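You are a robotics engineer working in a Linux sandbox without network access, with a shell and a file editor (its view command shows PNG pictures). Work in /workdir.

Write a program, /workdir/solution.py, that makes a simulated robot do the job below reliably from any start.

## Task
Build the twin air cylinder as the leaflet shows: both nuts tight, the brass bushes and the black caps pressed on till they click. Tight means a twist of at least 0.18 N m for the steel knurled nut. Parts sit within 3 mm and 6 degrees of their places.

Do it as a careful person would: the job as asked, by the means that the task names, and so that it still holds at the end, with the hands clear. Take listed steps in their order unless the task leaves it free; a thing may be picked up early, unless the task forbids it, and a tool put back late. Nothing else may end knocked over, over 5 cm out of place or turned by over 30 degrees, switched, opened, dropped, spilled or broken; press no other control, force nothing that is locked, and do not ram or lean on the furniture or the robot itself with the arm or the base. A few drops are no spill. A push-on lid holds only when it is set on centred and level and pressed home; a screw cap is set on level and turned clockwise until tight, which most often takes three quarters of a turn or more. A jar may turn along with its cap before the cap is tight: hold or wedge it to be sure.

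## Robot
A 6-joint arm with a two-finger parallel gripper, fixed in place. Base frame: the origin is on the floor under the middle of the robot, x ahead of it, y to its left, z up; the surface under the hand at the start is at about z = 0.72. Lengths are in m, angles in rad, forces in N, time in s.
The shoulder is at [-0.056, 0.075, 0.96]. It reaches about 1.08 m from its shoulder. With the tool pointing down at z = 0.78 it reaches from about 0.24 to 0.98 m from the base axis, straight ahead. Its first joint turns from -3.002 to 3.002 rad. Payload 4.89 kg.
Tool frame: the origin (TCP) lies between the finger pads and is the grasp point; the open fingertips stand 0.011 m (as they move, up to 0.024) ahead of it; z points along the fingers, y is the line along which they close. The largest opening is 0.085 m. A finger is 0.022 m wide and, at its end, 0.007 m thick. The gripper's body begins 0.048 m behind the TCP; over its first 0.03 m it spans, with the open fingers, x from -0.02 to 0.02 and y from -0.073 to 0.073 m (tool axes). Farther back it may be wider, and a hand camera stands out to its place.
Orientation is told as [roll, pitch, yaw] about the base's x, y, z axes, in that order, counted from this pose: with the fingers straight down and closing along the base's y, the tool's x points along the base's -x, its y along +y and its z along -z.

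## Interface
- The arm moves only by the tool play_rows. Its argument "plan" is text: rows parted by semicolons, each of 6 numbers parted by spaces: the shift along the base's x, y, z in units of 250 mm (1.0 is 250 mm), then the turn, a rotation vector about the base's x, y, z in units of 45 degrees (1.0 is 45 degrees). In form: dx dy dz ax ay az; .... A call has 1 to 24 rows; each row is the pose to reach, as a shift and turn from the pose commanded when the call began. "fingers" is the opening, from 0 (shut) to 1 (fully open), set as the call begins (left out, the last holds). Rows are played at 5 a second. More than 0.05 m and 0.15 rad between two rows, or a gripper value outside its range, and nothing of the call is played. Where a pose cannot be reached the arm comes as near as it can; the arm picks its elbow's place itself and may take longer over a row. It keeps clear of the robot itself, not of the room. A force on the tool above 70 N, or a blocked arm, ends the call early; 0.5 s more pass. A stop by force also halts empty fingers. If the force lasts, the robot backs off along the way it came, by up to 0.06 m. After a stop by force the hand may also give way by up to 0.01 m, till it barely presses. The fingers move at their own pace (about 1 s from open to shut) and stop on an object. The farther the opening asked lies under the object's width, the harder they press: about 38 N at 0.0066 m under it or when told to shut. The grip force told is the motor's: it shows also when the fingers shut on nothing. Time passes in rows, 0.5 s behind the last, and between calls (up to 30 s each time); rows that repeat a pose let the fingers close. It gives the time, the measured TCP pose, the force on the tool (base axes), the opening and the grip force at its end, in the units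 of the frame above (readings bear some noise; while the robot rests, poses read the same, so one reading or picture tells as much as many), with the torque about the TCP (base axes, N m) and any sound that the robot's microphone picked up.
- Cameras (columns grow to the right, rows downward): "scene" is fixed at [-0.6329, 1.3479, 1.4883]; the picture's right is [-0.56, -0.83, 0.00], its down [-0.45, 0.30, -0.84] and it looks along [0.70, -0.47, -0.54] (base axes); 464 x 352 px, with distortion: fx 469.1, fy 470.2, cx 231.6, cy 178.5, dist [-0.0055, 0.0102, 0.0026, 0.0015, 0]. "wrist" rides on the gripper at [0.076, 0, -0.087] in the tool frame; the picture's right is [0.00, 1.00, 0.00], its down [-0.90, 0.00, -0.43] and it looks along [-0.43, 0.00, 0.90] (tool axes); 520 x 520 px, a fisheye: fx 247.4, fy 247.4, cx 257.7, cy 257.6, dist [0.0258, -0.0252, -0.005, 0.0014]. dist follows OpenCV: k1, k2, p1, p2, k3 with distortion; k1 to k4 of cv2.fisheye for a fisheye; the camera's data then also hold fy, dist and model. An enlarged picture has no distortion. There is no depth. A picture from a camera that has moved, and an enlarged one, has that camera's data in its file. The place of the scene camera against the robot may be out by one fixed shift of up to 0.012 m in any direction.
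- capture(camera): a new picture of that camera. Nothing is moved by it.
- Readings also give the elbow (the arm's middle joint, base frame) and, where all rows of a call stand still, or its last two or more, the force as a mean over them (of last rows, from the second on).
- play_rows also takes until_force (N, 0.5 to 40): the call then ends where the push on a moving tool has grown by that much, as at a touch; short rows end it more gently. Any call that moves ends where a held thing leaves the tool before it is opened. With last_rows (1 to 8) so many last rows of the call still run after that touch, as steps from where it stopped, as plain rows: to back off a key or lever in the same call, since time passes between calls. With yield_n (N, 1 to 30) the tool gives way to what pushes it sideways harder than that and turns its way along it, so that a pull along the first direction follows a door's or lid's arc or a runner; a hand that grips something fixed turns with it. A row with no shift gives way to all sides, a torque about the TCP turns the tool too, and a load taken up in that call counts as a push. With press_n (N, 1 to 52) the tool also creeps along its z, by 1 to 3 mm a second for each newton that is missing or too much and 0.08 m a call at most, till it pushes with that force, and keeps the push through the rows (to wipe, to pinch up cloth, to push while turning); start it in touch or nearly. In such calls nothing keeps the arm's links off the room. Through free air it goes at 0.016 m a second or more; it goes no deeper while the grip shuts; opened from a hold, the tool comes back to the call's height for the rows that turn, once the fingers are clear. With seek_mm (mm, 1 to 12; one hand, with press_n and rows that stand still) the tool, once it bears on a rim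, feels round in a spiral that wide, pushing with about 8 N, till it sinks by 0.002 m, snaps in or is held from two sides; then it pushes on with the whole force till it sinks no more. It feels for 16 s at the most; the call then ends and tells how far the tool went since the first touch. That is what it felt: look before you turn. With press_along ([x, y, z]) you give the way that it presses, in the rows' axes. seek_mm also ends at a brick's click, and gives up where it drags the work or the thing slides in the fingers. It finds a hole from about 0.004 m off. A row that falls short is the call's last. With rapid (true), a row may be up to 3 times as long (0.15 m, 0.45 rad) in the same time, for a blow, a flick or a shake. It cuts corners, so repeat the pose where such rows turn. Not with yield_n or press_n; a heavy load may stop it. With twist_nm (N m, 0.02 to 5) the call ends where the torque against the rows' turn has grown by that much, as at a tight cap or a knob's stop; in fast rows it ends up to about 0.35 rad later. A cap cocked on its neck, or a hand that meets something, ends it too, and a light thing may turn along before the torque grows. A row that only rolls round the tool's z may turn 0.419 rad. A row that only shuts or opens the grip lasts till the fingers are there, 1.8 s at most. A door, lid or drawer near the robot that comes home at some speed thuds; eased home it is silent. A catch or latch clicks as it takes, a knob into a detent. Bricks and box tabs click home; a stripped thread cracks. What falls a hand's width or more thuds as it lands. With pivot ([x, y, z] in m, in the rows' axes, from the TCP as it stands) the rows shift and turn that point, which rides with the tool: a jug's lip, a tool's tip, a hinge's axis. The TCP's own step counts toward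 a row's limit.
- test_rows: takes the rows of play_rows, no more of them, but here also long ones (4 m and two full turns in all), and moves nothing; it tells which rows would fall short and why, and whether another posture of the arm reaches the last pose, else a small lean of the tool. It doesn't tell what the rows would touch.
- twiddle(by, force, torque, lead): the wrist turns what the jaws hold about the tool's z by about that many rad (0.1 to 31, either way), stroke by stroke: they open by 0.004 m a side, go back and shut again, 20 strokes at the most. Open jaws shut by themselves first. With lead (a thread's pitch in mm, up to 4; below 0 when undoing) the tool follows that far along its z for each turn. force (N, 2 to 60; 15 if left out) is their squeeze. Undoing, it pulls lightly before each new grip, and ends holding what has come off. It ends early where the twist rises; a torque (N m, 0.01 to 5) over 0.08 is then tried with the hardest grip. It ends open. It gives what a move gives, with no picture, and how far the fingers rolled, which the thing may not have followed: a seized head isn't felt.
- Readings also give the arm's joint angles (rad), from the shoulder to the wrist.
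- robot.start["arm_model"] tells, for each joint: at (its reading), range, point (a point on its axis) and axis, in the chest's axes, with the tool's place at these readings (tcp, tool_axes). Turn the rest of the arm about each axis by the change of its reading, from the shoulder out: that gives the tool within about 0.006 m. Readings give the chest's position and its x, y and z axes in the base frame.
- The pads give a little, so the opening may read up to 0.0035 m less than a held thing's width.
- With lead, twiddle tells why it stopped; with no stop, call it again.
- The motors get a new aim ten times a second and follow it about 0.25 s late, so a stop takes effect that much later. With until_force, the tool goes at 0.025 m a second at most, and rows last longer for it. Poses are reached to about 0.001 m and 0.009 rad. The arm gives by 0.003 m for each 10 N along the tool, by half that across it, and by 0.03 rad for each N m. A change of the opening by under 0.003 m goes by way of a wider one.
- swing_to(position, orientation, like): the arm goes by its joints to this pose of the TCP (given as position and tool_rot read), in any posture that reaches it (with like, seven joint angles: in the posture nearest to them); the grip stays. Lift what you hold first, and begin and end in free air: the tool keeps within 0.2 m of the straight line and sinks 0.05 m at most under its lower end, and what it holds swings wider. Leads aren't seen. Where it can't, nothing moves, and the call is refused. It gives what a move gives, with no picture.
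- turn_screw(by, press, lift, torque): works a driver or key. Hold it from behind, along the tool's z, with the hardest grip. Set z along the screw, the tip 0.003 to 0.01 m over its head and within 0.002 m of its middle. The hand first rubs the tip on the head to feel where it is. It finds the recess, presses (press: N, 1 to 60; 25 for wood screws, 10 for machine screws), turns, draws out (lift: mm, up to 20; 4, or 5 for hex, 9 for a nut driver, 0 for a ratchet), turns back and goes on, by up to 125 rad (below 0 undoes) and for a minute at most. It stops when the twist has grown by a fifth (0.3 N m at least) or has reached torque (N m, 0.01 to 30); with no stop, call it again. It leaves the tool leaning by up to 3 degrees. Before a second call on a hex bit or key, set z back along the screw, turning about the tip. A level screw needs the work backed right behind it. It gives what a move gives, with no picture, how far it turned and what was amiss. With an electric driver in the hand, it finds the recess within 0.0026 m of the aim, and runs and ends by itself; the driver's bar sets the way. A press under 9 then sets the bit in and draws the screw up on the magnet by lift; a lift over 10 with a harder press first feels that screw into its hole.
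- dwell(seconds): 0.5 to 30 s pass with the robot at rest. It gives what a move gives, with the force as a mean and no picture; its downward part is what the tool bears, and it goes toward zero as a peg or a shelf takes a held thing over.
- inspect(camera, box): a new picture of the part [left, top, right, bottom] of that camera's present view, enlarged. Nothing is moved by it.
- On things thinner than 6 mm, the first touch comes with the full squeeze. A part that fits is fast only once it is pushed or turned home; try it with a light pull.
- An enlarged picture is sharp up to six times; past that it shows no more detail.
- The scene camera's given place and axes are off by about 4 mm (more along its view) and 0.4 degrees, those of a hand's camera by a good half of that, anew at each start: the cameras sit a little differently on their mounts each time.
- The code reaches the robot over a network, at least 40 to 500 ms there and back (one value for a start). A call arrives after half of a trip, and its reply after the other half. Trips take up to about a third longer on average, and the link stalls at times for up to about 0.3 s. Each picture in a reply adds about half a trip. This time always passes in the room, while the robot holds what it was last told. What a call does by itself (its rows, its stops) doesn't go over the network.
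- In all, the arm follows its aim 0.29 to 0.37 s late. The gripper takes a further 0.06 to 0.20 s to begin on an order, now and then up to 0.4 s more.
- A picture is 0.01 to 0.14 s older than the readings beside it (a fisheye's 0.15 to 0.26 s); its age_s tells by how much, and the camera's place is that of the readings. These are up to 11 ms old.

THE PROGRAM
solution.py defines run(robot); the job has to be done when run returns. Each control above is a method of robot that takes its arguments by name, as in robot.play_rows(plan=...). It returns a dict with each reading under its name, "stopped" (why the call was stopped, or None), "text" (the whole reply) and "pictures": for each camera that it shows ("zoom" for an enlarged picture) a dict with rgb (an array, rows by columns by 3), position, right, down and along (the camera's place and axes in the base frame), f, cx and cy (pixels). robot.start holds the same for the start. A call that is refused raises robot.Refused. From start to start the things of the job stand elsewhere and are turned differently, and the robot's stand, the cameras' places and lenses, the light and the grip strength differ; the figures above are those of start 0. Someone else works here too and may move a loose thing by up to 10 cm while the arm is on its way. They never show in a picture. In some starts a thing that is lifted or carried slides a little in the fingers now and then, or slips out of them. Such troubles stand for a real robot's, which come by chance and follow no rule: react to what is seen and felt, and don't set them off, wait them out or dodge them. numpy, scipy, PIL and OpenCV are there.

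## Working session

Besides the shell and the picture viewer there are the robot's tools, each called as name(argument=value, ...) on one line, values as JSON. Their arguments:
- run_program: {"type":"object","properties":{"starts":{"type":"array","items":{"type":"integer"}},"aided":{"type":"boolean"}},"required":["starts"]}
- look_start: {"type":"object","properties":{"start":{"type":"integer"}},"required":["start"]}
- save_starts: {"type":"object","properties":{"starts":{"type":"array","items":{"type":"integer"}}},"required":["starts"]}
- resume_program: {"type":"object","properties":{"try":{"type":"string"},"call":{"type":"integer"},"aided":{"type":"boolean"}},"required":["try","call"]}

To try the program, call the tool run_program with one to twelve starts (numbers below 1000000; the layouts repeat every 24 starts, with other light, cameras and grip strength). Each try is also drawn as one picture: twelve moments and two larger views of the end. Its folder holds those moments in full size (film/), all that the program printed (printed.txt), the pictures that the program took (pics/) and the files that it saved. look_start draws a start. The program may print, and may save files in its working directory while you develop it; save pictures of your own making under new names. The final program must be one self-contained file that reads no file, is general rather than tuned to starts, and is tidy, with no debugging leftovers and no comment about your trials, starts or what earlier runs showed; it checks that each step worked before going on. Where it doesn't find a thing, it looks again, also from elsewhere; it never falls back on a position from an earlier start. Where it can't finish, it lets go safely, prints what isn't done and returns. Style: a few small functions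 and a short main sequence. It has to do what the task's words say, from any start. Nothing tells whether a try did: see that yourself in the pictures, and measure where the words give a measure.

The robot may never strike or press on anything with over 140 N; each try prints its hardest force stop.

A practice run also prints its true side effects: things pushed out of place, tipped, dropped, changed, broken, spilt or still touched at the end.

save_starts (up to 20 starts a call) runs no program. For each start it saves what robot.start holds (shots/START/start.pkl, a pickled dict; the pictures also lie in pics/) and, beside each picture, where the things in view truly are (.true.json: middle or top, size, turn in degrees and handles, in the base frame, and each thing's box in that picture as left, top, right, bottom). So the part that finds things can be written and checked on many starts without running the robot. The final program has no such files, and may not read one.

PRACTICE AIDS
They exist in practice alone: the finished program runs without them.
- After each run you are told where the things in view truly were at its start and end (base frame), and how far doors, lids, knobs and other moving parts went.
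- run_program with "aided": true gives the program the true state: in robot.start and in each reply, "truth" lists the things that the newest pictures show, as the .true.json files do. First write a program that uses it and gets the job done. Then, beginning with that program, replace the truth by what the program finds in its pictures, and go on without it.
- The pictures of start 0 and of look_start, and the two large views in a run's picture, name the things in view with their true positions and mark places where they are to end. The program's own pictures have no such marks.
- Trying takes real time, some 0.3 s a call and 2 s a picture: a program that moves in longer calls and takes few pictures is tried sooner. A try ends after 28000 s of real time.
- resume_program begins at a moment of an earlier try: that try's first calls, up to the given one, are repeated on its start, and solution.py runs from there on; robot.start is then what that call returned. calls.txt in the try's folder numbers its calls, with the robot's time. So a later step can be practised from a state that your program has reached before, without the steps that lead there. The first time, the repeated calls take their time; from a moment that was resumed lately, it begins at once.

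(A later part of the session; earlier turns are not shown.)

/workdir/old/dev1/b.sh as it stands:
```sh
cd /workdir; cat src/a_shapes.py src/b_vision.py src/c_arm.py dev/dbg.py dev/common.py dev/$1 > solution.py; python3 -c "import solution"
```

```bash
cd /workdir && ls && wc -l src/* solution.py && cat dev/b.sh && cat dev/hooks.py
```

```text
dev
old
pics
runs
shots
solution.py
src
start0
   317 src/a_shapes.py
   230 src/b_vision.py
   150 src/c_arm.py
   282 src/d_bench.py
   479 src/e_steps.py
  1565 solution.py
  3023 total
#!/bin/bash
# b.sh final | b.sh | b.sh RUNFOLDER CALL
cd /workdir
python3 - "$@" <<'PY'
import sys,glob
a=sys.argv[1:]
t='\n\n\n'.join(open(f).read().strip('\n') for f in sorted(glob.glob('src/*.py')))+'\n'
if a!=['final']: t+=open('dev/hooks.py').read()+'RESUME=%r\n'%((a[0],int(a[1])) if a else None,)+'STRESS=%s\n'%__import__('os').environ.get('STRESS',0)
open('solution.py','w').write(t); compile(t,'s','exec'); print(len(t.splitlines()),'lines')
PY


# ======== dev hooks
import pickle, time, sys, os, traceback, functools
np.set_printoptions(precision=1,suppress=True,linewidth=250)
_LOG=open('log.txt','w',buffering=1); _S=dict(calls=0,pics=0,depth=0,clock=0,bench=None)
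def _log(*a): print('#%d t%.0f'%(_S['calls'],_S['clock']),'  '*_S['depth'],*a,file=_LOG)
def _p(pose): return 'None' if pose is None else '%s tilt%s yaw%.1f'%(pose[:3,3],(pose[:2,2]*1000).round(0),np.degrees(heading(pose)))
def _overlay(tag,thing,view,others=(),before=None):
    im=np.ascontiguousarray(view.picture['rgb'][...,::-1]); k=640/max(im.shape[:2]); im=cv2.resize(im,None,fx=k,fy=k,interpolation=cv2.INTER_CUBIC)
    for t,c in ((before,(255,128,0)),(thing,(0,0,255) if thing.kind is not YOKE else (0,255,0))):
        if t is None: continue
        P=view.edges(t,[o for o in others if o is not thing])[0]
        if len(P):
            for u in view.project(apply(t.pose,P[::1+(t is before)*2])): cv2.circle(im,tuple(np.int32(((u+.5)*k-.5)*8)),7,c,-1,cv2.LINE_AA,3)
    _S['pics']+=1; cv2.putText(im,'%d #%d %s'%(_S['pics'],_S['calls'],tag),(5,22),0,.7,(255,0,255),2)
    cv2.imwrite('f%03d.jpg'%_S['pics'],im,[1,80]); return 'f%03d'%_S['pics']
class _Proxy:
    def __init__(s,r,start=None): s._r=r; s.start=start or r.start; s.Refused=r.Refused
    def __getattr__(s,n):
        f=getattr(s._r,n)
        def g(**k):
            _S['calls']+=1
            try: r=f(**k)
            except Exception as e: _log('!!',n,repr(e)[:300]); raise
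            _S['clock']=r.get('clock',_S['clock'])
            if n not in('capture','inspect'):
                o={a:(round(b,3) if isinstance(b,float) else b) for a,b in k.items() if a not in('plan','position','orientation','like','press_along')}
                _log('.',n[:4],k.get('plan','').count(';')+1,o or '',1000*np.array(r['position']),'j%.2f'%r['joint angles'][-1],'F',r.get('mean force',r['wrist_force']),'Tz',r['torque'][2],'w%.1f'%(1000*r['grip_width']),r.get('heard') or '',r.get('stopped') or '')
            return r
        return g
_locate=locate
def locate(thing,view,slack,others=(),axes=None,enough=0.55):
    before=Thing(thing.kind,thing.pose); share=_locate(thing,view,slack,others,axes,0.001); who=sys._getframe(1).f_code.co_name
    if who=='check': who=sys._getframe(2).f_code.co_name
    if who=='<listcomp>': who=sys._getframe(2).f_code.co_name
    if (who=='look_on_guide' and (share or 0)<.45) or (who=='review' and (share or 1)>.55):
        if share is not None and share<enough: thing.pose=before.pose; return 0
        return share
    quiet=who in('<lambda>','calibrate','review') or (who=='likeness' and (share or 0)<.5) or (who=='nut_gap' and (share or 0)>.7)
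    name='' if quiet else _overlay('%s %s %.2f'%(who,thing.kind.name,share or -1),thing,view,others,before)
    if who!='likeness' or (share or 0)>.5: _log('see',who,thing.kind.name,None if share is None else '%.2f'%share,_p(thing.pose),'d',(thing.pose-before.pose)[:3,3],view.has_colour(thing) if who=='likeness' else '',name)
    if who in('likeness','pick_up') and (share or 0)>.55:
        P=thing.shape.skin; _S.setdefault('col',[]).append((who,thing.kind.name,share,thing.pose,name,sample(view.rgb,view.project(apply(thing.pose,P*(.8,.8,1)))[None])[0],np.percentile(view.rgb[::8,::8],(50,75),axis=(0,1)))); pickle.dump(_S['col'],open('col.pkl','wb'))
    if share is not None and share<enough: thing.pose=before.pose; return 0
    return share
def _wrap(name):
    f=globals().get(name)
    if f is None: return
    @functools.wraps(f)
    def g(*a,**k):
        _log('>',name,*[x.kind.name+('' if not x.seat else '%+d'%x.seat) for x in a if isinstance(x,Thing)],*[round(x,2) for x in a if isinstance(x,(int,float))]); _S['depth']+=1
        try: r=f(*a,**k)
        except Exception as e: _log('!',name,repr(e)); raise
        finally: _S['depth']-=1
        if isinstance(r,Grasp): _log('  grasp',_p(r.tool),'open%.0f'%r.opening,'via',_p(r.via))
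        if name=='measure_hold': _log('  hold',_p(DOWNWARD@a[0].hold))
        if name=='adopt': _log('  at',_p(a[1].pose))
        return r
    globals()[name]=g
for _n in 'find_leaflet search scan adopt calibrate pick_up plan_grasp measure_hold let_go put_down bring_base_near check_assembly line_up sink press_till_click start_thread look_on_guide set_aside fit reach_for_nut run_down tighten recover withdraw drag_near inspect_work'.split(): _wrap(_n)
def _things(b): return [b.leaflet,b.base,b.rack,*b.parts]
def _save(b):
    d={k:v for k,v in vars(b).items() if k not in('arm','leaflet','base','rack','parts','held','scene')}
    a={k:v for k,v in vars(b.arm).items() if k not in('robot','links','lens')}
    T=[{k:v for k,v in vars(t).items() if k not in('kind','view')} for t in _things(b)]
    _S.setdefault('states',{})[_S['calls']]=pickle.dumps((d,a,T,_things(b).index(b.held) if b.held else None))
    pickle.dump((b.arm.robot.start,_S['states']),open('state.pkl','wb'))
_persist=persist
def persist(bench,step,*a):
    _save(bench); _S['bench']=bench
    if _S.get('skip'):
        if _S['skip']>0: _S['skip']-=1; _S['persists']=_S.get('persists',0)+1; return
    _S['persists']=_S.get('persists',0)+1; bench._persists=_S['persists']; _save(bench)
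    _log('== STEP',step.__name__,*[x.kind.name for x in a if isinstance(x,Thing)],'cpu%.0f'%time.process_time()); return _persist(bench,step,*a)
_recover=recover
def recover(bench,trouble,**k): _save(bench); _S['tr']=_S.get('tr',0)+1; _log('TROUBLE',trouble); return _recover(bench,trouble,**k)
_travel=Bench.travel; _RNG=np.random.default_rng(int(time.time()*1e3)%2**31)
def _dropping(self,goal,opening=None):
    t=self.held
    if STRESS and t and t.kind is not BASE and not getattr(t,'dropped',0) and _RNG.random()<STRESS:
        t.dropped=1; rows=[p for leg in self.way(goal,self.arm.opening) for p in self.arm.links.through(leg)+leg[-1:]]
        k=_RNG.integers(0,len(rows)); self.arm.play(rows[:k]); _log('DROP',t.kind.name,k,len(rows),'h%.0f'%self.lowest(self.arm.pose))
        self.arm.play(rows[k:k+6],self.width+6); raise Trouble('dropped '+t.kind.name)
    return _travel(self,goal,opening)
Bench.travel=_dropping
_print=print
def print(*a,**k):
    if 'file' in k or not str(a[0]).startswith('Trying'): _print(*a,**k)
_run=run; _Bench=Bench
def run(robot):
    global Bench
    if RESUME:
        start,states=pickle.load(open('/workdir/runs/%s/state.pkl'%RESUME[0],'rb')); now=robot.start; robot=_Proxy(robot,start)
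        def Bench(r):
            b=_Bench(r); d,a,T,h=pickle.loads(states[RESUME[1]]); vars(b).update(d); vars(b.arm).update(a)
            for t,v in zip(_things(b),T): vars(t).update(v)
            b.held=None if h is None else _things(b)[h]; _S['calls']=RESUME[1]; _S['skip']=b._persists-1; return b
        globals()['find_leaflet']=lambda b:0
    else: robot=_Proxy(robot)
    try: _run(robot)
    except Exception: _log(traceback.format_exc()); print(traceback.format_exc()[-700:])
    print('troubles',_S.get('tr',0),'calls',_S['calls'],'clock %.0f'%_S['clock'],'cpu %.0f'%time.process_time())
```

```bash
cd /workdir && cat src/a_shapes.py src/b_vision.py
```

```text
"""Builds the twin air cylinder. Lengths are in mm; poses are 4x4 matrices in the base frame."""
from dataclasses import dataclass
from functools import cache, cached_property
from itertools import product

import cv2
import numpy as np
from numpy.linalg import inv, norm
from scipy.spatial.transform import Rotation


# ---------------------------------------------------------------- geometry

UP = np.array([0.0, 0.0, 1.0])
DOWNWARD = np.diag([-1.0, 1.0, -1.0, 1.0])
ALL_ROUND = np.linspace(0, 2 * np.pi, 24, endpoint=False)
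EITHER_WAY = np.array([0, np.pi])


class Trouble(Exception):
    """A step did not work."""


class NotFound(Trouble):
    """A thing is nowhere to be seen."""


class Lost(Trouble):
    """A thing is not where it was thought to be."""

    def __init__(self, thing):
        super().__init__(f"the {thing.kind.name} is not where it should be")
        self.thing = thing


def frame(place=(0, 0, 0), turn=(0, 0, 0)):
    pose = np.eye(4)
    pose[:3, :3] = cv2.Rodrigues(np.array(turn, float))[0]
    pose[:3, 3] = place
    return pose


def spin(angle):
    return frame(turn=angle * UP)


def tilt(angle):
    return frame(turn=(0, angle, 0))


def about(axes, motion):
    """The motion, given in those axes, in the base frame."""
    return axes @ motion @ inv(axes)


def raised(pose, height):
    return frame(height * UP) @ pose


def apply(pose, points):
    return np.asarray(points, float) @ pose[:3, :3].T + pose[:3, 3]


def turn_between(first, second):
    return Rotation.from_matrix(second[:3, :3] @ first[:3, :3].T).as_rotvec()


def heading(pose):
    return np.arctan2(pose[1, 0] - pose[0, 1], pose[0, 0] + pose[1, 1])


def bearing(vector):
    return np.arctan2(vector[1], vector[0])


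def slant(pose):
    """The angle between the pose's z axis and the upward direction."""
    return np.arccos(np.clip(pose[2, 2], -1, 1))


def apart(first, second):
    return norm(first[:2, 3] - second[:2, 3])


def unit(vectors):
    return vectors / np.maximum(norm(vectors, axis=-1, keepdims=True), 1e-9)


def wrapped(angle):
    return (angle + np.pi) % (2 * np.pi) - np.pi


def spaced(start, end, step):
    return np.linspace(start, end, 1 + int(np.ceil(norm(np.subtract(end, start)) / step)))


def lattice(middle, radius, step):
    """A level square of points, as rows by columns."""
    steps = np.arange(step / 2 - radius, radius, step)
    return np.dstack(np.meshgrid(steps, steps, [0])) + middle


def ring(x, radius, z, count):
    angle = np.linspace(0, 2 * np.pi, count, endpoint=False)
    outward = np.c_[np.cos(angle), np.sin(angle), np.zeros(count)]
    return radius * outward + (x, 0, z), np.cross(UP, outward)


def line(start, end):
    points = spaced(start, end, 2.5)
    return points, np.tile(unit(np.subtract(end, start)), (len(points), 1))


class Shape:
    """A solid of boxes (low corner, high corner), and of posts and holes (x, [(radius, z), ...])."""

    def __init__(self, boxes=(), posts=(), holes=()):
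        self.boxes = [np.sort(np.array(box, float), axis=0) for box in boxes]
        self.posts = [(x, np.array(profile, float)) for x, profile in posts]
        self.holes = [(x, np.array(profile, float)) for x, profile in holes]

    def gap(self, points):
        """About how far the points are outside the solid, with its holes filled."""
        x, y, z = np.moveaxis(points, -1, 0)
        gaps = []
        for low, high in self.boxes:
            beyond = np.maximum(low - points, points - high)
            gaps.append(norm(np.maximum(beyond, 0), axis=-1) + np.minimum(beyond.max(-1), 0))
        for middle, profile in self.posts:
            radius, height = profile.T
            sideways = np.hypot(x - middle, y) - np.interp(z, height, radius)
            gaps.append(np.maximum(sideways, np.maximum(height[0] - z, z - height[-1])))
        return np.min(gaps, axis=0)

    def hides(self, points, eye):
        """Which of the points the solid hides from the eye."""
        steps = np.r_[0.3, 0.7, 1.2, 2:30:1.5, 30:240:4]
        steps = np.minimum(steps, norm(eye - points, axis=1)[:, None] - 30)
        rays = points[:, None] + unit(eye - points)[:, None] * steps[..., None]
        solid = self.gap(rays) < -0.01
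        for middle, profile in self.holes:
            bore = np.interp(rays[..., 2], profile[:, 1], profile[:, 0], 0, 0)
            solid &= np.hypot(rays[..., 0] - middle, rays[..., 1]) >= bore
        return solid.any(1)

    def edges(self, eye):
        """Points on the edges and outlines that the eye sees, with their directions."""
        found = [ring(x, radius, z, int(24 + 2 * radius))
                 for x, profile in self.posts + self.holes for radius, z in profile]
        for x, profile in self.posts:
            for ((radius, low), (next_radius, high)), side in product(zip(profile, profile[1:]), (-1, 1)):
                away = np.hypot(eye[0] - x, eye[1])
                if radius == next_radius and away > radius:
                    angle = np.arctan2(eye[1], eye[0] - x) + side * np.arccos(radius / away)
                    foot = np.array([x + radius * np.cos(angle), radius * np.sin(angle), 0])
                    found.append(line(foot + low * UP, foot + high * UP))
        for low, high in self.boxes:
            for side, z in product((low, high), (low[2], high[2])):
                found.append(line((low[0] + 4, side[1], z), (high[0] - 4, side[1], z)))
                found.append(line((side[0], low[1] + 4, z), (side[0], high[1] - 4, z)))
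        points, directions = (np.vstack(column) for column in zip(*found))
        seen = ~self.hides(points, eye)
        return points[seen], directions[seen]

    @cached_property
    def skin(self):
        """Points all over the solid."""
        points = [list(product(*(spaced(a, b, max(7, (b - a) / 30)) for a, b in box.T))) for box in self.boxes]
        for x, profile in self.posts:
            radius, height = profile.T
            points += [ring(x, np.interp(z, height, radius), z, 12)[0]
                       for z in np.r_[height, spaced(height[0], height[-1], 12)]]
        points = np.vstack(points)
        return points[self.gap(points) > -0.5]

    @cached_property
    def corners(self):
        return np.vstack([list(product(*box.T)) for box in self.boxes])


def slab(length, width, height):
    return [((-length / 2, -width / 2, 0), (length / 2, width / 2, height))]


def drilled(places, *profile):
    return [(x, profile) for x in places]


def fingertip(opening):
    """How far the fingertips stand ahead of the TCP."""
    return np.interp(opening, (0, 21, 35, 45, 55, 70, 85), (24, 24, 23, 21.7, 19.8, 16.2, 11))


@cache
def hand_shape(opening):
    """The gripper with its camera, in the tool frame."""
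    half, tip = opening / 2, fingertip(opening)
    boxes = [((-20, -70, -95), (20, 70, -48)), ((-40, -40, -200), (40, 40, -72)),
             ((-62, -18, -120), (-38, 18, -70)), ((38, -17, -130), (104, 17, -82))]
    for side in (-1, 1):
        for width, thickness, back, front in ((11, 8, 38, 0), (8, 15, 38, 4), (20, 24, 60, 32),
                                              (15, 38, 72, 36), (15, 48, 72, 50)):
            boxes.append(((-width, side * half, tip - back), (width, side * (half + thickness), tip - front)))
    return Shape(boxes)


# ---------------------------------------------------------------- the parts

@dataclass(frozen=True, eq=False)
class Kind:
    name: str
    colour: str
    shape: Shape
    width: float = 0        # between the fingers
    grip: float = 0         # height of the fingertips over its foot
    seats: tuple = (0,)     # its places along the base
    level: float = 0        # height of its foot once it is fitted
    entry: float = 0        # height of its foot where it first meets the assembly
    bulk: Shape = None      # the room it may take up, if that is more than its shape


BORES, TIES, RACK_HOLES = (-26, 26), (-76, 76), (-35, 35)
TIE_RODS = [(x, [(4, 24), (4, 129), (3, 130)]) for x in TIES]

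LEAFLET = Kind("leaflet", "any", Shape([((-210, 0, -2), (210, 305, 0)), ((-203, 10, 0), (203, 99, 0.1)),
                                         ((-203, 187, 0), (203, 276, 0.1)), ((53, 33, 0.1), (193, 77, 0.2))]))
BASE = Kind("base", "any", Shape(slab(190, 58, 24), TIE_RODS, drilled(BORES, (15.3, 16), (15.3, 22.5), (16.8, 24))),
            width=29, grip=17, bulk=Shape(slab(190, 58, 24) + slab(66, 94, 20), TIE_RODS))
RACK = Kind("rack", "any", Shape(slab(140, 60, 30), holes=drilled(RACK_HOLES, (13, 29), (14, 30))))
BARREL = Kind("barrel", "grey", Shape([], [(0, [(14.5, 0), (15, 0.5), (15, 89.5), (14.5, 90)])],
                                      drilled([0], (13.8, 0), (13, 0.8), (13, 89.2), (13.8, 90))),
              width=30, grip=64, seats=BORES, level=16, entry=24)
ROD = Kind("piston rod", "any", Shape([], [(0, [(11.6, 0), (12.6, 1), (12.6, 13), (11.6, 14), (6, 14.01),
                                                (6, 133.5), (5.5, 134), (4, 134.01), (4, 155), (3, 156)])]),
           width=12, grip=108, seats=BORES, level=16, entry=106)
SLEEVE = Kind("sleeve", "pale", Shape([], [(0, [(9.8, 0), (11, 1.2), (11, 28.8), (9.8, 30)])],
                                      drilled([0], (8, 0), (6.5, 1.5), (6.5, 28.5), (8, 30))),
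              width=22, grip=12, seats=BORES, level=30, entry=172)
HEAD = Kind("head", "blue", Shape(slab(190, 42, 20), [], drilled(TIES, (6, 0), (4.5, 1.5), (4.5, 19.2), (5.3, 20))
                                  + drilled(BORES, (16.8, 0), (15.3, 1.5), (15.3, 5), (9.2, 5.01), (9.2, 19.2), (10, 20))),
            width=42, grip=4, level=101, entry=172)
NUT = Kind("nut", "pale", Shape([], [(0, [(10, 0), (10, 5), (13.4, 5.01), (13.4, 19), (12.4, 20)])],
                                drilled([0], (5.6, 0), (4.4, 1.2), (4.4, 20))),
           width=28, grip=6, seats=TIES, level=121, entry=130)
BUSH = Kind("bush", "brass", Shape([], [(0, [(8, 0), (9, 1), (9, 12), (12.5, 12.01), (12.5, 23), (11.5, 24)])],
                                   drilled([0], (7.6, 0), (6.4, 1.2), (6.4, 24))),
            width=25, grip=15.5, seats=BORES, level=109, entry=172)
YOKE = Kind("yoke", "red", Shape(slab(84, 26, 12), [], drilled(BORES, (5.8, 0), (4.6, 1.2), (4.6, 10.8), (5.8, 12))),
            width=26, grip=3, level=150, entry=172)
CAP = Kind("cap", "black", Shape([], [(0, [(11, 0), (11, 15), (8, 19)])], drilled([0], (5.4, 0), (4.2, 1.2), (4.2, 10))),
           width=22, grip=4, seats=BORES, level=162, entry=172)
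PARTS = (BARREL, ROD, SLEEVE, HEAD, NUT, BUSH, YOKE, CAP)       # in the leaflet's order


@dataclass(eq=False)
class Thing:
    kind: Kind
    pose: np.ndarray = None
    seat: float = 0
    known: bool = False         # whether the pose can be relied on
    fitted: bool = False
    view: object = None         # the picture in which it was found

    @property
    def shape(self):
        return self.kind.shape

    @property
    def bulk(self):
        return self.kind.bulk or self.kind.shape

    @property
    def height(self):
        return self.shape.skin[:, 2].max()

    @property
    def length(self):
        return np.ptp(self.shape.skin, axis=0).max()

    @property
    def middle(self):
        return apply(self.pose, self.height / 2 * UP)

    @property
    def heights(self):
        """Those of its lowest and highest points."""
        return self.skin[:, 2].min(), self.skin[:, 2].max()

    @property
    def skin(self):
        return apply(self.pose, self.bulk.skin)

    @property
    def round(self):
        return not self.shape.boxes

    @property
    def upright(self):
        return slant(self.pose) < 0.3

    @property
    def same_all_round(self):
        return self.round and abs(self.pose[2, 2]) > 0.9


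def resting(kind, turn):
    """The pose, turned like this, in which a part lies on the origin."""
    pose = frame(-Thing(kind, turn).middle) @ turn
    return raised(pose, -Thing(kind, pose).heights[0])


def ways_to_rest(kind, fallen):
    turns = [np.eye(4)]
    if fallen and kind in PARTS:
        turns.append(tilt(np.pi / 2 + 0.055 * (kind is ROD)) if Thing(kind).round else frame(turn=(np.pi / 2, 0, 0)))
        turns += [tilt(np.pi)] * (kind in (HEAD, NUT, BUSH, CAP))
    return [resting(kind, turn) for turn in turns]
# ---------------------------------------------------------------- pictures

def camera_pose(picture):
    axes = np.array([picture["right"], picture["down"], picture["along"]]).T
    return frame(1000 * np.array(picture["position"]), Rotation.from_matrix(axes).as_rotvec())


def sample(image, pixels):
    """The image's values at the pixels (an array of rows of points), 0 outside it."""
    return cv2.remap(image, np.clip(pixels, -9, 9999).astype(np.float32), None, cv2.INTER_LINEAR)


def edge_field(image):
    """Each pixel's edge direction as a doubled angle: length 1 on an edge, near 0 on a plain face."""
    dx, dy = (cv2.Scharr(image, cv2.CV_32F, *order, scale=1 / 32) for order in ((1, 0), (0, 1)))
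    power = (dx * dx + dy * dy).sum(2)
    grain = max(1.0, 9 * np.percentile(power[power > 1e-4], 35)) if power.max() > 1e-4 else 1.0
    return np.dstack([(dx * dx - dy * dy).sum(2), 2 * (dx * dy).sum(2)]) / (power + grain)[..., None], grain


def doubled(normals):
    return np.stack([normals[..., 0] ** 2 - normals[..., 1] ** 2, 2 * normals[..., 0] * normals[..., 1]], -1)


class View:
    """A picture with its camera's pose and the solids (shape, pose) of the hand that may hide things."""

    def __init__(self, picture, pose, screens=()):
        self.picture, self.pose, self.screens = picture, pose, list(screens)
        self.rgb = np.asarray(picture["rgb"], np.float32)
        self.size = np.array(self.rgb.shape[1::-1])
        if picture.get("model") == "fisheye":
            self.size[1] = picture["cy"] + 0.15 * picture["f"]      # the fingers fill the rest
        self.image = cv2.GaussianBlur(16 * np.sqrt(self.rgb + 10), (0, 0), 0.8)
        self.field, grain = edge_field(self.image)
        self.grain = np.sqrt(grain)

    def project(self, points):
        return project(self.picture, apply(inv(self.pose), points))

    def scale(self, point):
        """Pixels for each mm at that point."""
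        return norm(self.project(point + self.pose[:3, 0]) - self.project(point))

    def shows(self, points):
        pixels = self.project(points)
        inside = ((pixels > 3) & (pixels < self.size - 4)).all(-1)
        return inside & (unit(points - self.pose[:3, 3]) @ self.pose[:3, 2] > 0.52)

    def edges(self, thing, others=()):
        """The thing's edge points and directions, in its own frame, that this view should show."""
        eye = self.pose[:3, 3]
        points, directions = thing.shape.edges(apply(inv(thing.pose), eye))
        placed = apply(thing.pose, points)
        seen = self.shows(placed)
        for shape, pose in self.screens + [(other.shape, other.pose) for other in others if other is not thing]:
            if seen.any():
                seen[seen] = ~shape.hides(apply(inv(pose), placed[seen]), apply(inv(pose), eye))
        return points[seen], directions[seen]

    def has_colour(self, thing):
        """Whether the picture has the thing's colour where the thing would be."""
        points = thing.shape.skin
        points = points[points[:, 2] > 0.5 * thing.height] * (0.8, 0.8, 1)
        red, green, blue = sample(self.rgb, self.project(apply(thing.pose, points))[None])[0].T + 4
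        grey = (blue > 0.7 * red) & (blue < 1.5 * red)
        dark = green < 0.58 * np.percentile(self.rgb[::8, ::8, 1], 75)
        tests = {"any": True, "red": red > 1.7 * green, "blue": blue > 1.6 * red, "brass": blue < 0.68 * red,
                 "grey": grey, "black": grey & dark, "pale": grey & ~dark}
        return np.mean(tests[thing.kind.colour]) > 0.45

    def trace(self, points, directions):
        """The pixels of edge points and the normals of their edges."""
        pixels = self.project(points)
        return pixels, unit(self.project(points + 0.1 * directions) - pixels)[..., ::-1] * (1, -1)

    def nearest_edges(self, pixels, normals, span):
        """How far along each normal a true edge lies, and how much to trust it (0 for none)."""
        steps = np.arange(-np.ceil(span) - 1, np.ceil(span) + 1.1, 0.5)
        across = pixels[:, None] + normals[:, None] * steps[:, None]
        along = (normals[:, ::-1] * (1, -1))[:, None]
        profile = sum(sample(self.image, across + k * along) for k in (-1.5, 0, 1.5)) / 3
        slope = norm(profile[:, 2:] - profile[:, :-2], axis=2)
        before, here, after = slope[:, :-2], slope[:, 1:-1], slope[:, 2:]
        aligned = (sample(self.field, across[:, 2:-2]) * doubled(normals)[:, None]).sum(2) > 0.4
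        merit = ((here > before) & (here >= after) & aligned) * np.sqrt(here) * np.exp(-2 * (steps[2:-2] / span) ** 2)
        best = np.arange(len(pixels)), merit.argmax(1)
        bend = np.minimum(before[best] - 2 * here[best] + after[best], -1e-6)
        offsets = steps[2:-2][best[1]] + np.clip(0.25 * (before[best] - after[best]) / bend, -0.3, 0.3)
        return offsets, (merit[best] > 0) * np.minimum(here[best] / (5 * self.grain), 1)


def project(lens, points):
    """The pixels of points given in the camera's frame."""
    flat = points[..., :2] / np.maximum(points[..., 2:], 1.0)
    radius = np.maximum(norm(flat, axis=-1, keepdims=True), 1e-9)
    if lens.get("model") == "fisheye":
        angle = np.arctan(radius)
        flat = flat * angle * np.polyval([*lens["dist"][::-1], 1], angle ** 2) / radius
    elif "dist" in lens:
        flat = flat * (1 + lens["dist"][0] * radius ** 2 + lens["dist"][1] * radius ** 4)
    return flat * (lens["f"], lens.get("fy", lens["f"])) + (lens["cx"], lens["cy"])


def nudge(twist):
    """A shift (first three numbers) and a turn (last three)."""
    return frame(twist[:3], twist[3:])


def edge_equations(view, pose, edges, span, movers):
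    """Linear equations for small twists, in the movers' axes, that bring model edges onto true ones."""
    points, directions = apply(pose, edges[0]), edges[1] @ pose[:3, :3].T
    pixels, normals = view.trace(points, directions)
    reach = max(2.0, span * view.scale(points.mean(0)))
    offsets, trust = view.nearest_edges(pixels, normals, reach)
    slopes = [((view.project(apply(about(mover, nudge(twist)), points)) - pixels) * normals).sum(1) / 1e-4
              for mover in movers for twist in 1e-4 * np.eye(6)]
    return np.transpose(slopes), offsets, trust, np.full(len(points), reach / 4)


def solve(equations, give, so_far=0):
    """Robust least squares, with the equations that it meets; give tells how far each unknown may stray."""
    slopes, offsets, trust, tolerance = (np.concatenate(column) for column in zip(*equations))
    slopes, change = slopes * give, np.zeros(len(give))
    for softness in (4, 2, 1, 1, 1):
        weight = trust / (1 + ((offsets - slopes @ change) / (softness * tolerance)) ** 2) / (2 * tolerance) ** 2
        change = np.linalg.solve((slopes.T * weight) @ slopes + np.eye(len(give)),
                                 (slopes.T * weight) @ offsets - so_far / np.maximum(give, 1e-9))
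    return change * give, (trust > 0) & (abs(offsets - slopes @ change) < 2 * tolerance)


def snap(view, pose, edges, axes, slack):
    """The best of a grid of poses, within the slack along and about each of the axes."""
    points, directions = (column[::1 + len(column) // 200] for column in edges)
    lever = np.r_[1, 1, 1, [np.percentile(norm(apply(inv(axes) @ pose, points), axis=1), 80)] * 3]
    scale = view.scale(apply(pose, points.mean(0)))
    step = max(0.6, 1.2 / scale)
    while np.prod(2 * np.floor(slack * lever / step) + 1) > 3000:
        step *= 1.15
    grid = [np.arange(-int(most * arm / step), most * arm / step + 1e-6) * step / arm for most, arm in zip(slack, lever)]
    poses = about(axes, np.array([nudge(twist) for twist in product(*grid)])) @ pose
    turns = poses[:, :3, :3].transpose(0, 2, 1)
    pixels, normals = view.trace(points @ turns + poses[:, None, :3, 3], directions @ turns)
    field = cv2.GaussianBlur(view.field, (0, 0), 0.45 * step * scale)
    return poses[(sample(field, pixels) * doubled(normals)).sum((1, 2)).argmax()]


def refine(view, pose, edges, axes, give):
    """The share of the edges that are really there, and the pose that fits them best."""
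    total = np.zeros(6)
    for span in (1.5, 0.8, 0.4, 0.3):
        twist, found = solve([edge_equations(view, pose, edges, span, [axes])], give, total)
        pose, total = about(axes, nudge(twist)) @ pose, total + twist
    points = apply(pose, edges[0])
    patches = np.round(view.project(points) / view.scale(points.mean(0)) / 4) @ (1, 1j)
    return (found.mean() + len(set(patches[found])) / len(set(patches))) / 2, pose


def locate(thing, view, slack, others=(), axes=None, enough=0.58):
    """Corrects the thing's pose. Returns the share of its edges found: 0 for too few, None if it is hidden."""
    axes, slack = frame(thing.middle) if axes is None else axes, np.array(slack, float)
    edges = view.edges(thing, others)
    if len(edges[0]) < 20:
        return None
    share, pose = refine(view, thing.pose, edges, axes, slack)
    moved = Thing(thing.kind, snap(view, thing.pose, edges, axes, slack))
    edges = view.edges(moved, [other for other in others if other is not thing])
    if len(edges[0]) >= 20:
        rival = refine(view, moved.pose, edges, axes, slack)
        share, pose = rival if rival[0] > share + 0.03 else (share, pose)
    if share < enough:
        return 0
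    thing.pose = pose
    return share


def fit_mount(thing, views, others):
    """Refines a standing thing's pose together with the camera's; returns the camera's correction."""
    correction, give = np.eye(4), np.array([5, 5, 5, 0, 0, 0.05, 3, 3, 3, 0.01, 0.01, 0.01])
    edges = [view.edges(thing, others) for view in views]
    for span in (6, 4, 3, 2, 1.2, 0.8, 0.5, 0.4):
        twists, found = solve([edge_equations(view, thing.pose, seen, span, [thing.pose, view.pose])
                               for view, seen in zip(views, edges)], give)
        thing.pose, correction = thing.pose @ nudge(twists[:6]), correction @ inv(nudge(twists[6:]))
        for view in views:
            view.pose = view.pose @ inv(nudge(twists[6:]))
    return correction, found.mean()


class Chart:
    """A picture redrawn from straight above, level by level, to search for outlines."""

    def __init__(self, view, middle, radius):
        self.view, self.middle, self.radius, self.levels = view, middle, radius, {}

    def level(self, cell, height):
        if (cell, height) not in self.levels:
            spots = lattice(self.middle + height * UP, self.radius, 8 * cell)
            pixels, shown = (cv2.resize(np.float32(values), None, fx=8, fy=8)
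                             for values in (self.view.project(spots), self.view.shows(spots)))
            self.levels[cell, height] = edge_field(sample(self.view.image, pixels))[0] * (shown > 0.99)[..., None]
        return self.levels[cell, height]

    def match(self, cell, points, directions):
        """How well these edges fit at each place."""
        size = round(2 * self.radius / cell)
        total = np.zeros((size, size), np.float32)
        for (x, y, z), normal in zip(np.int32(np.round(points / cell)), unit(directions[:, 1::-1] * (1, -1))):
            window = self.level(cell, z * cell)[max(0, y):size + min(0, y), max(0, x):size + min(0, x)]
            total[max(0, -y):size - max(0, y), max(0, -x):size - max(0, x)] += cv2.transform(window, doubled(normal)[None])
        return total / len(points)

    def guesses(self, kind, rest):
        """Where a thing of this kind may be that rests this way, likeliest first."""
        points, directions = kind.shape.edges(apply(inv(rest), 600 * UP))
        chosen = np.flatnonzero(abs(directions @ rest[2, :3]) < 0.9)
        points, directions = (column[chosen[::1 + len(chosen) // 80]] for column in (points, directions))
        span = norm(apply(rest, points)[:, :2], axis=1).max()
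        cell = 1.5 if span < 50 else 3 if span < 150 else 6
        sweep = 0.01 if Thing(kind, rest).same_all_round else np.pi if abs(rest[2, 2]) > 0.9 else 2 * np.pi
        poses = [spin(yaw) @ rest for yaw in np.arange(0, sweep, 1.6 * cell / span)]
        best, which = 0, 0
        for index, pose in enumerate(poses):
            score = self.match(cell, apply(pose, points), directions @ pose[:3, :3].T)
            best, which = np.maximum(best, score), np.where(score > best, index, which)
        peaks = (best > (0.3 if kind is LEAFLET else 0.48)) & (best == cv2.dilate(best, np.ones((15, 15))))
        found = sorted(zip(best[peaks], lattice(self.middle, self.radius, cell)[peaks], which[peaks]), key=lambda peak: -peak[0])
        return [(score, Thing(kind, frame(place) @ poses[index])) for score, place, index in found]
```

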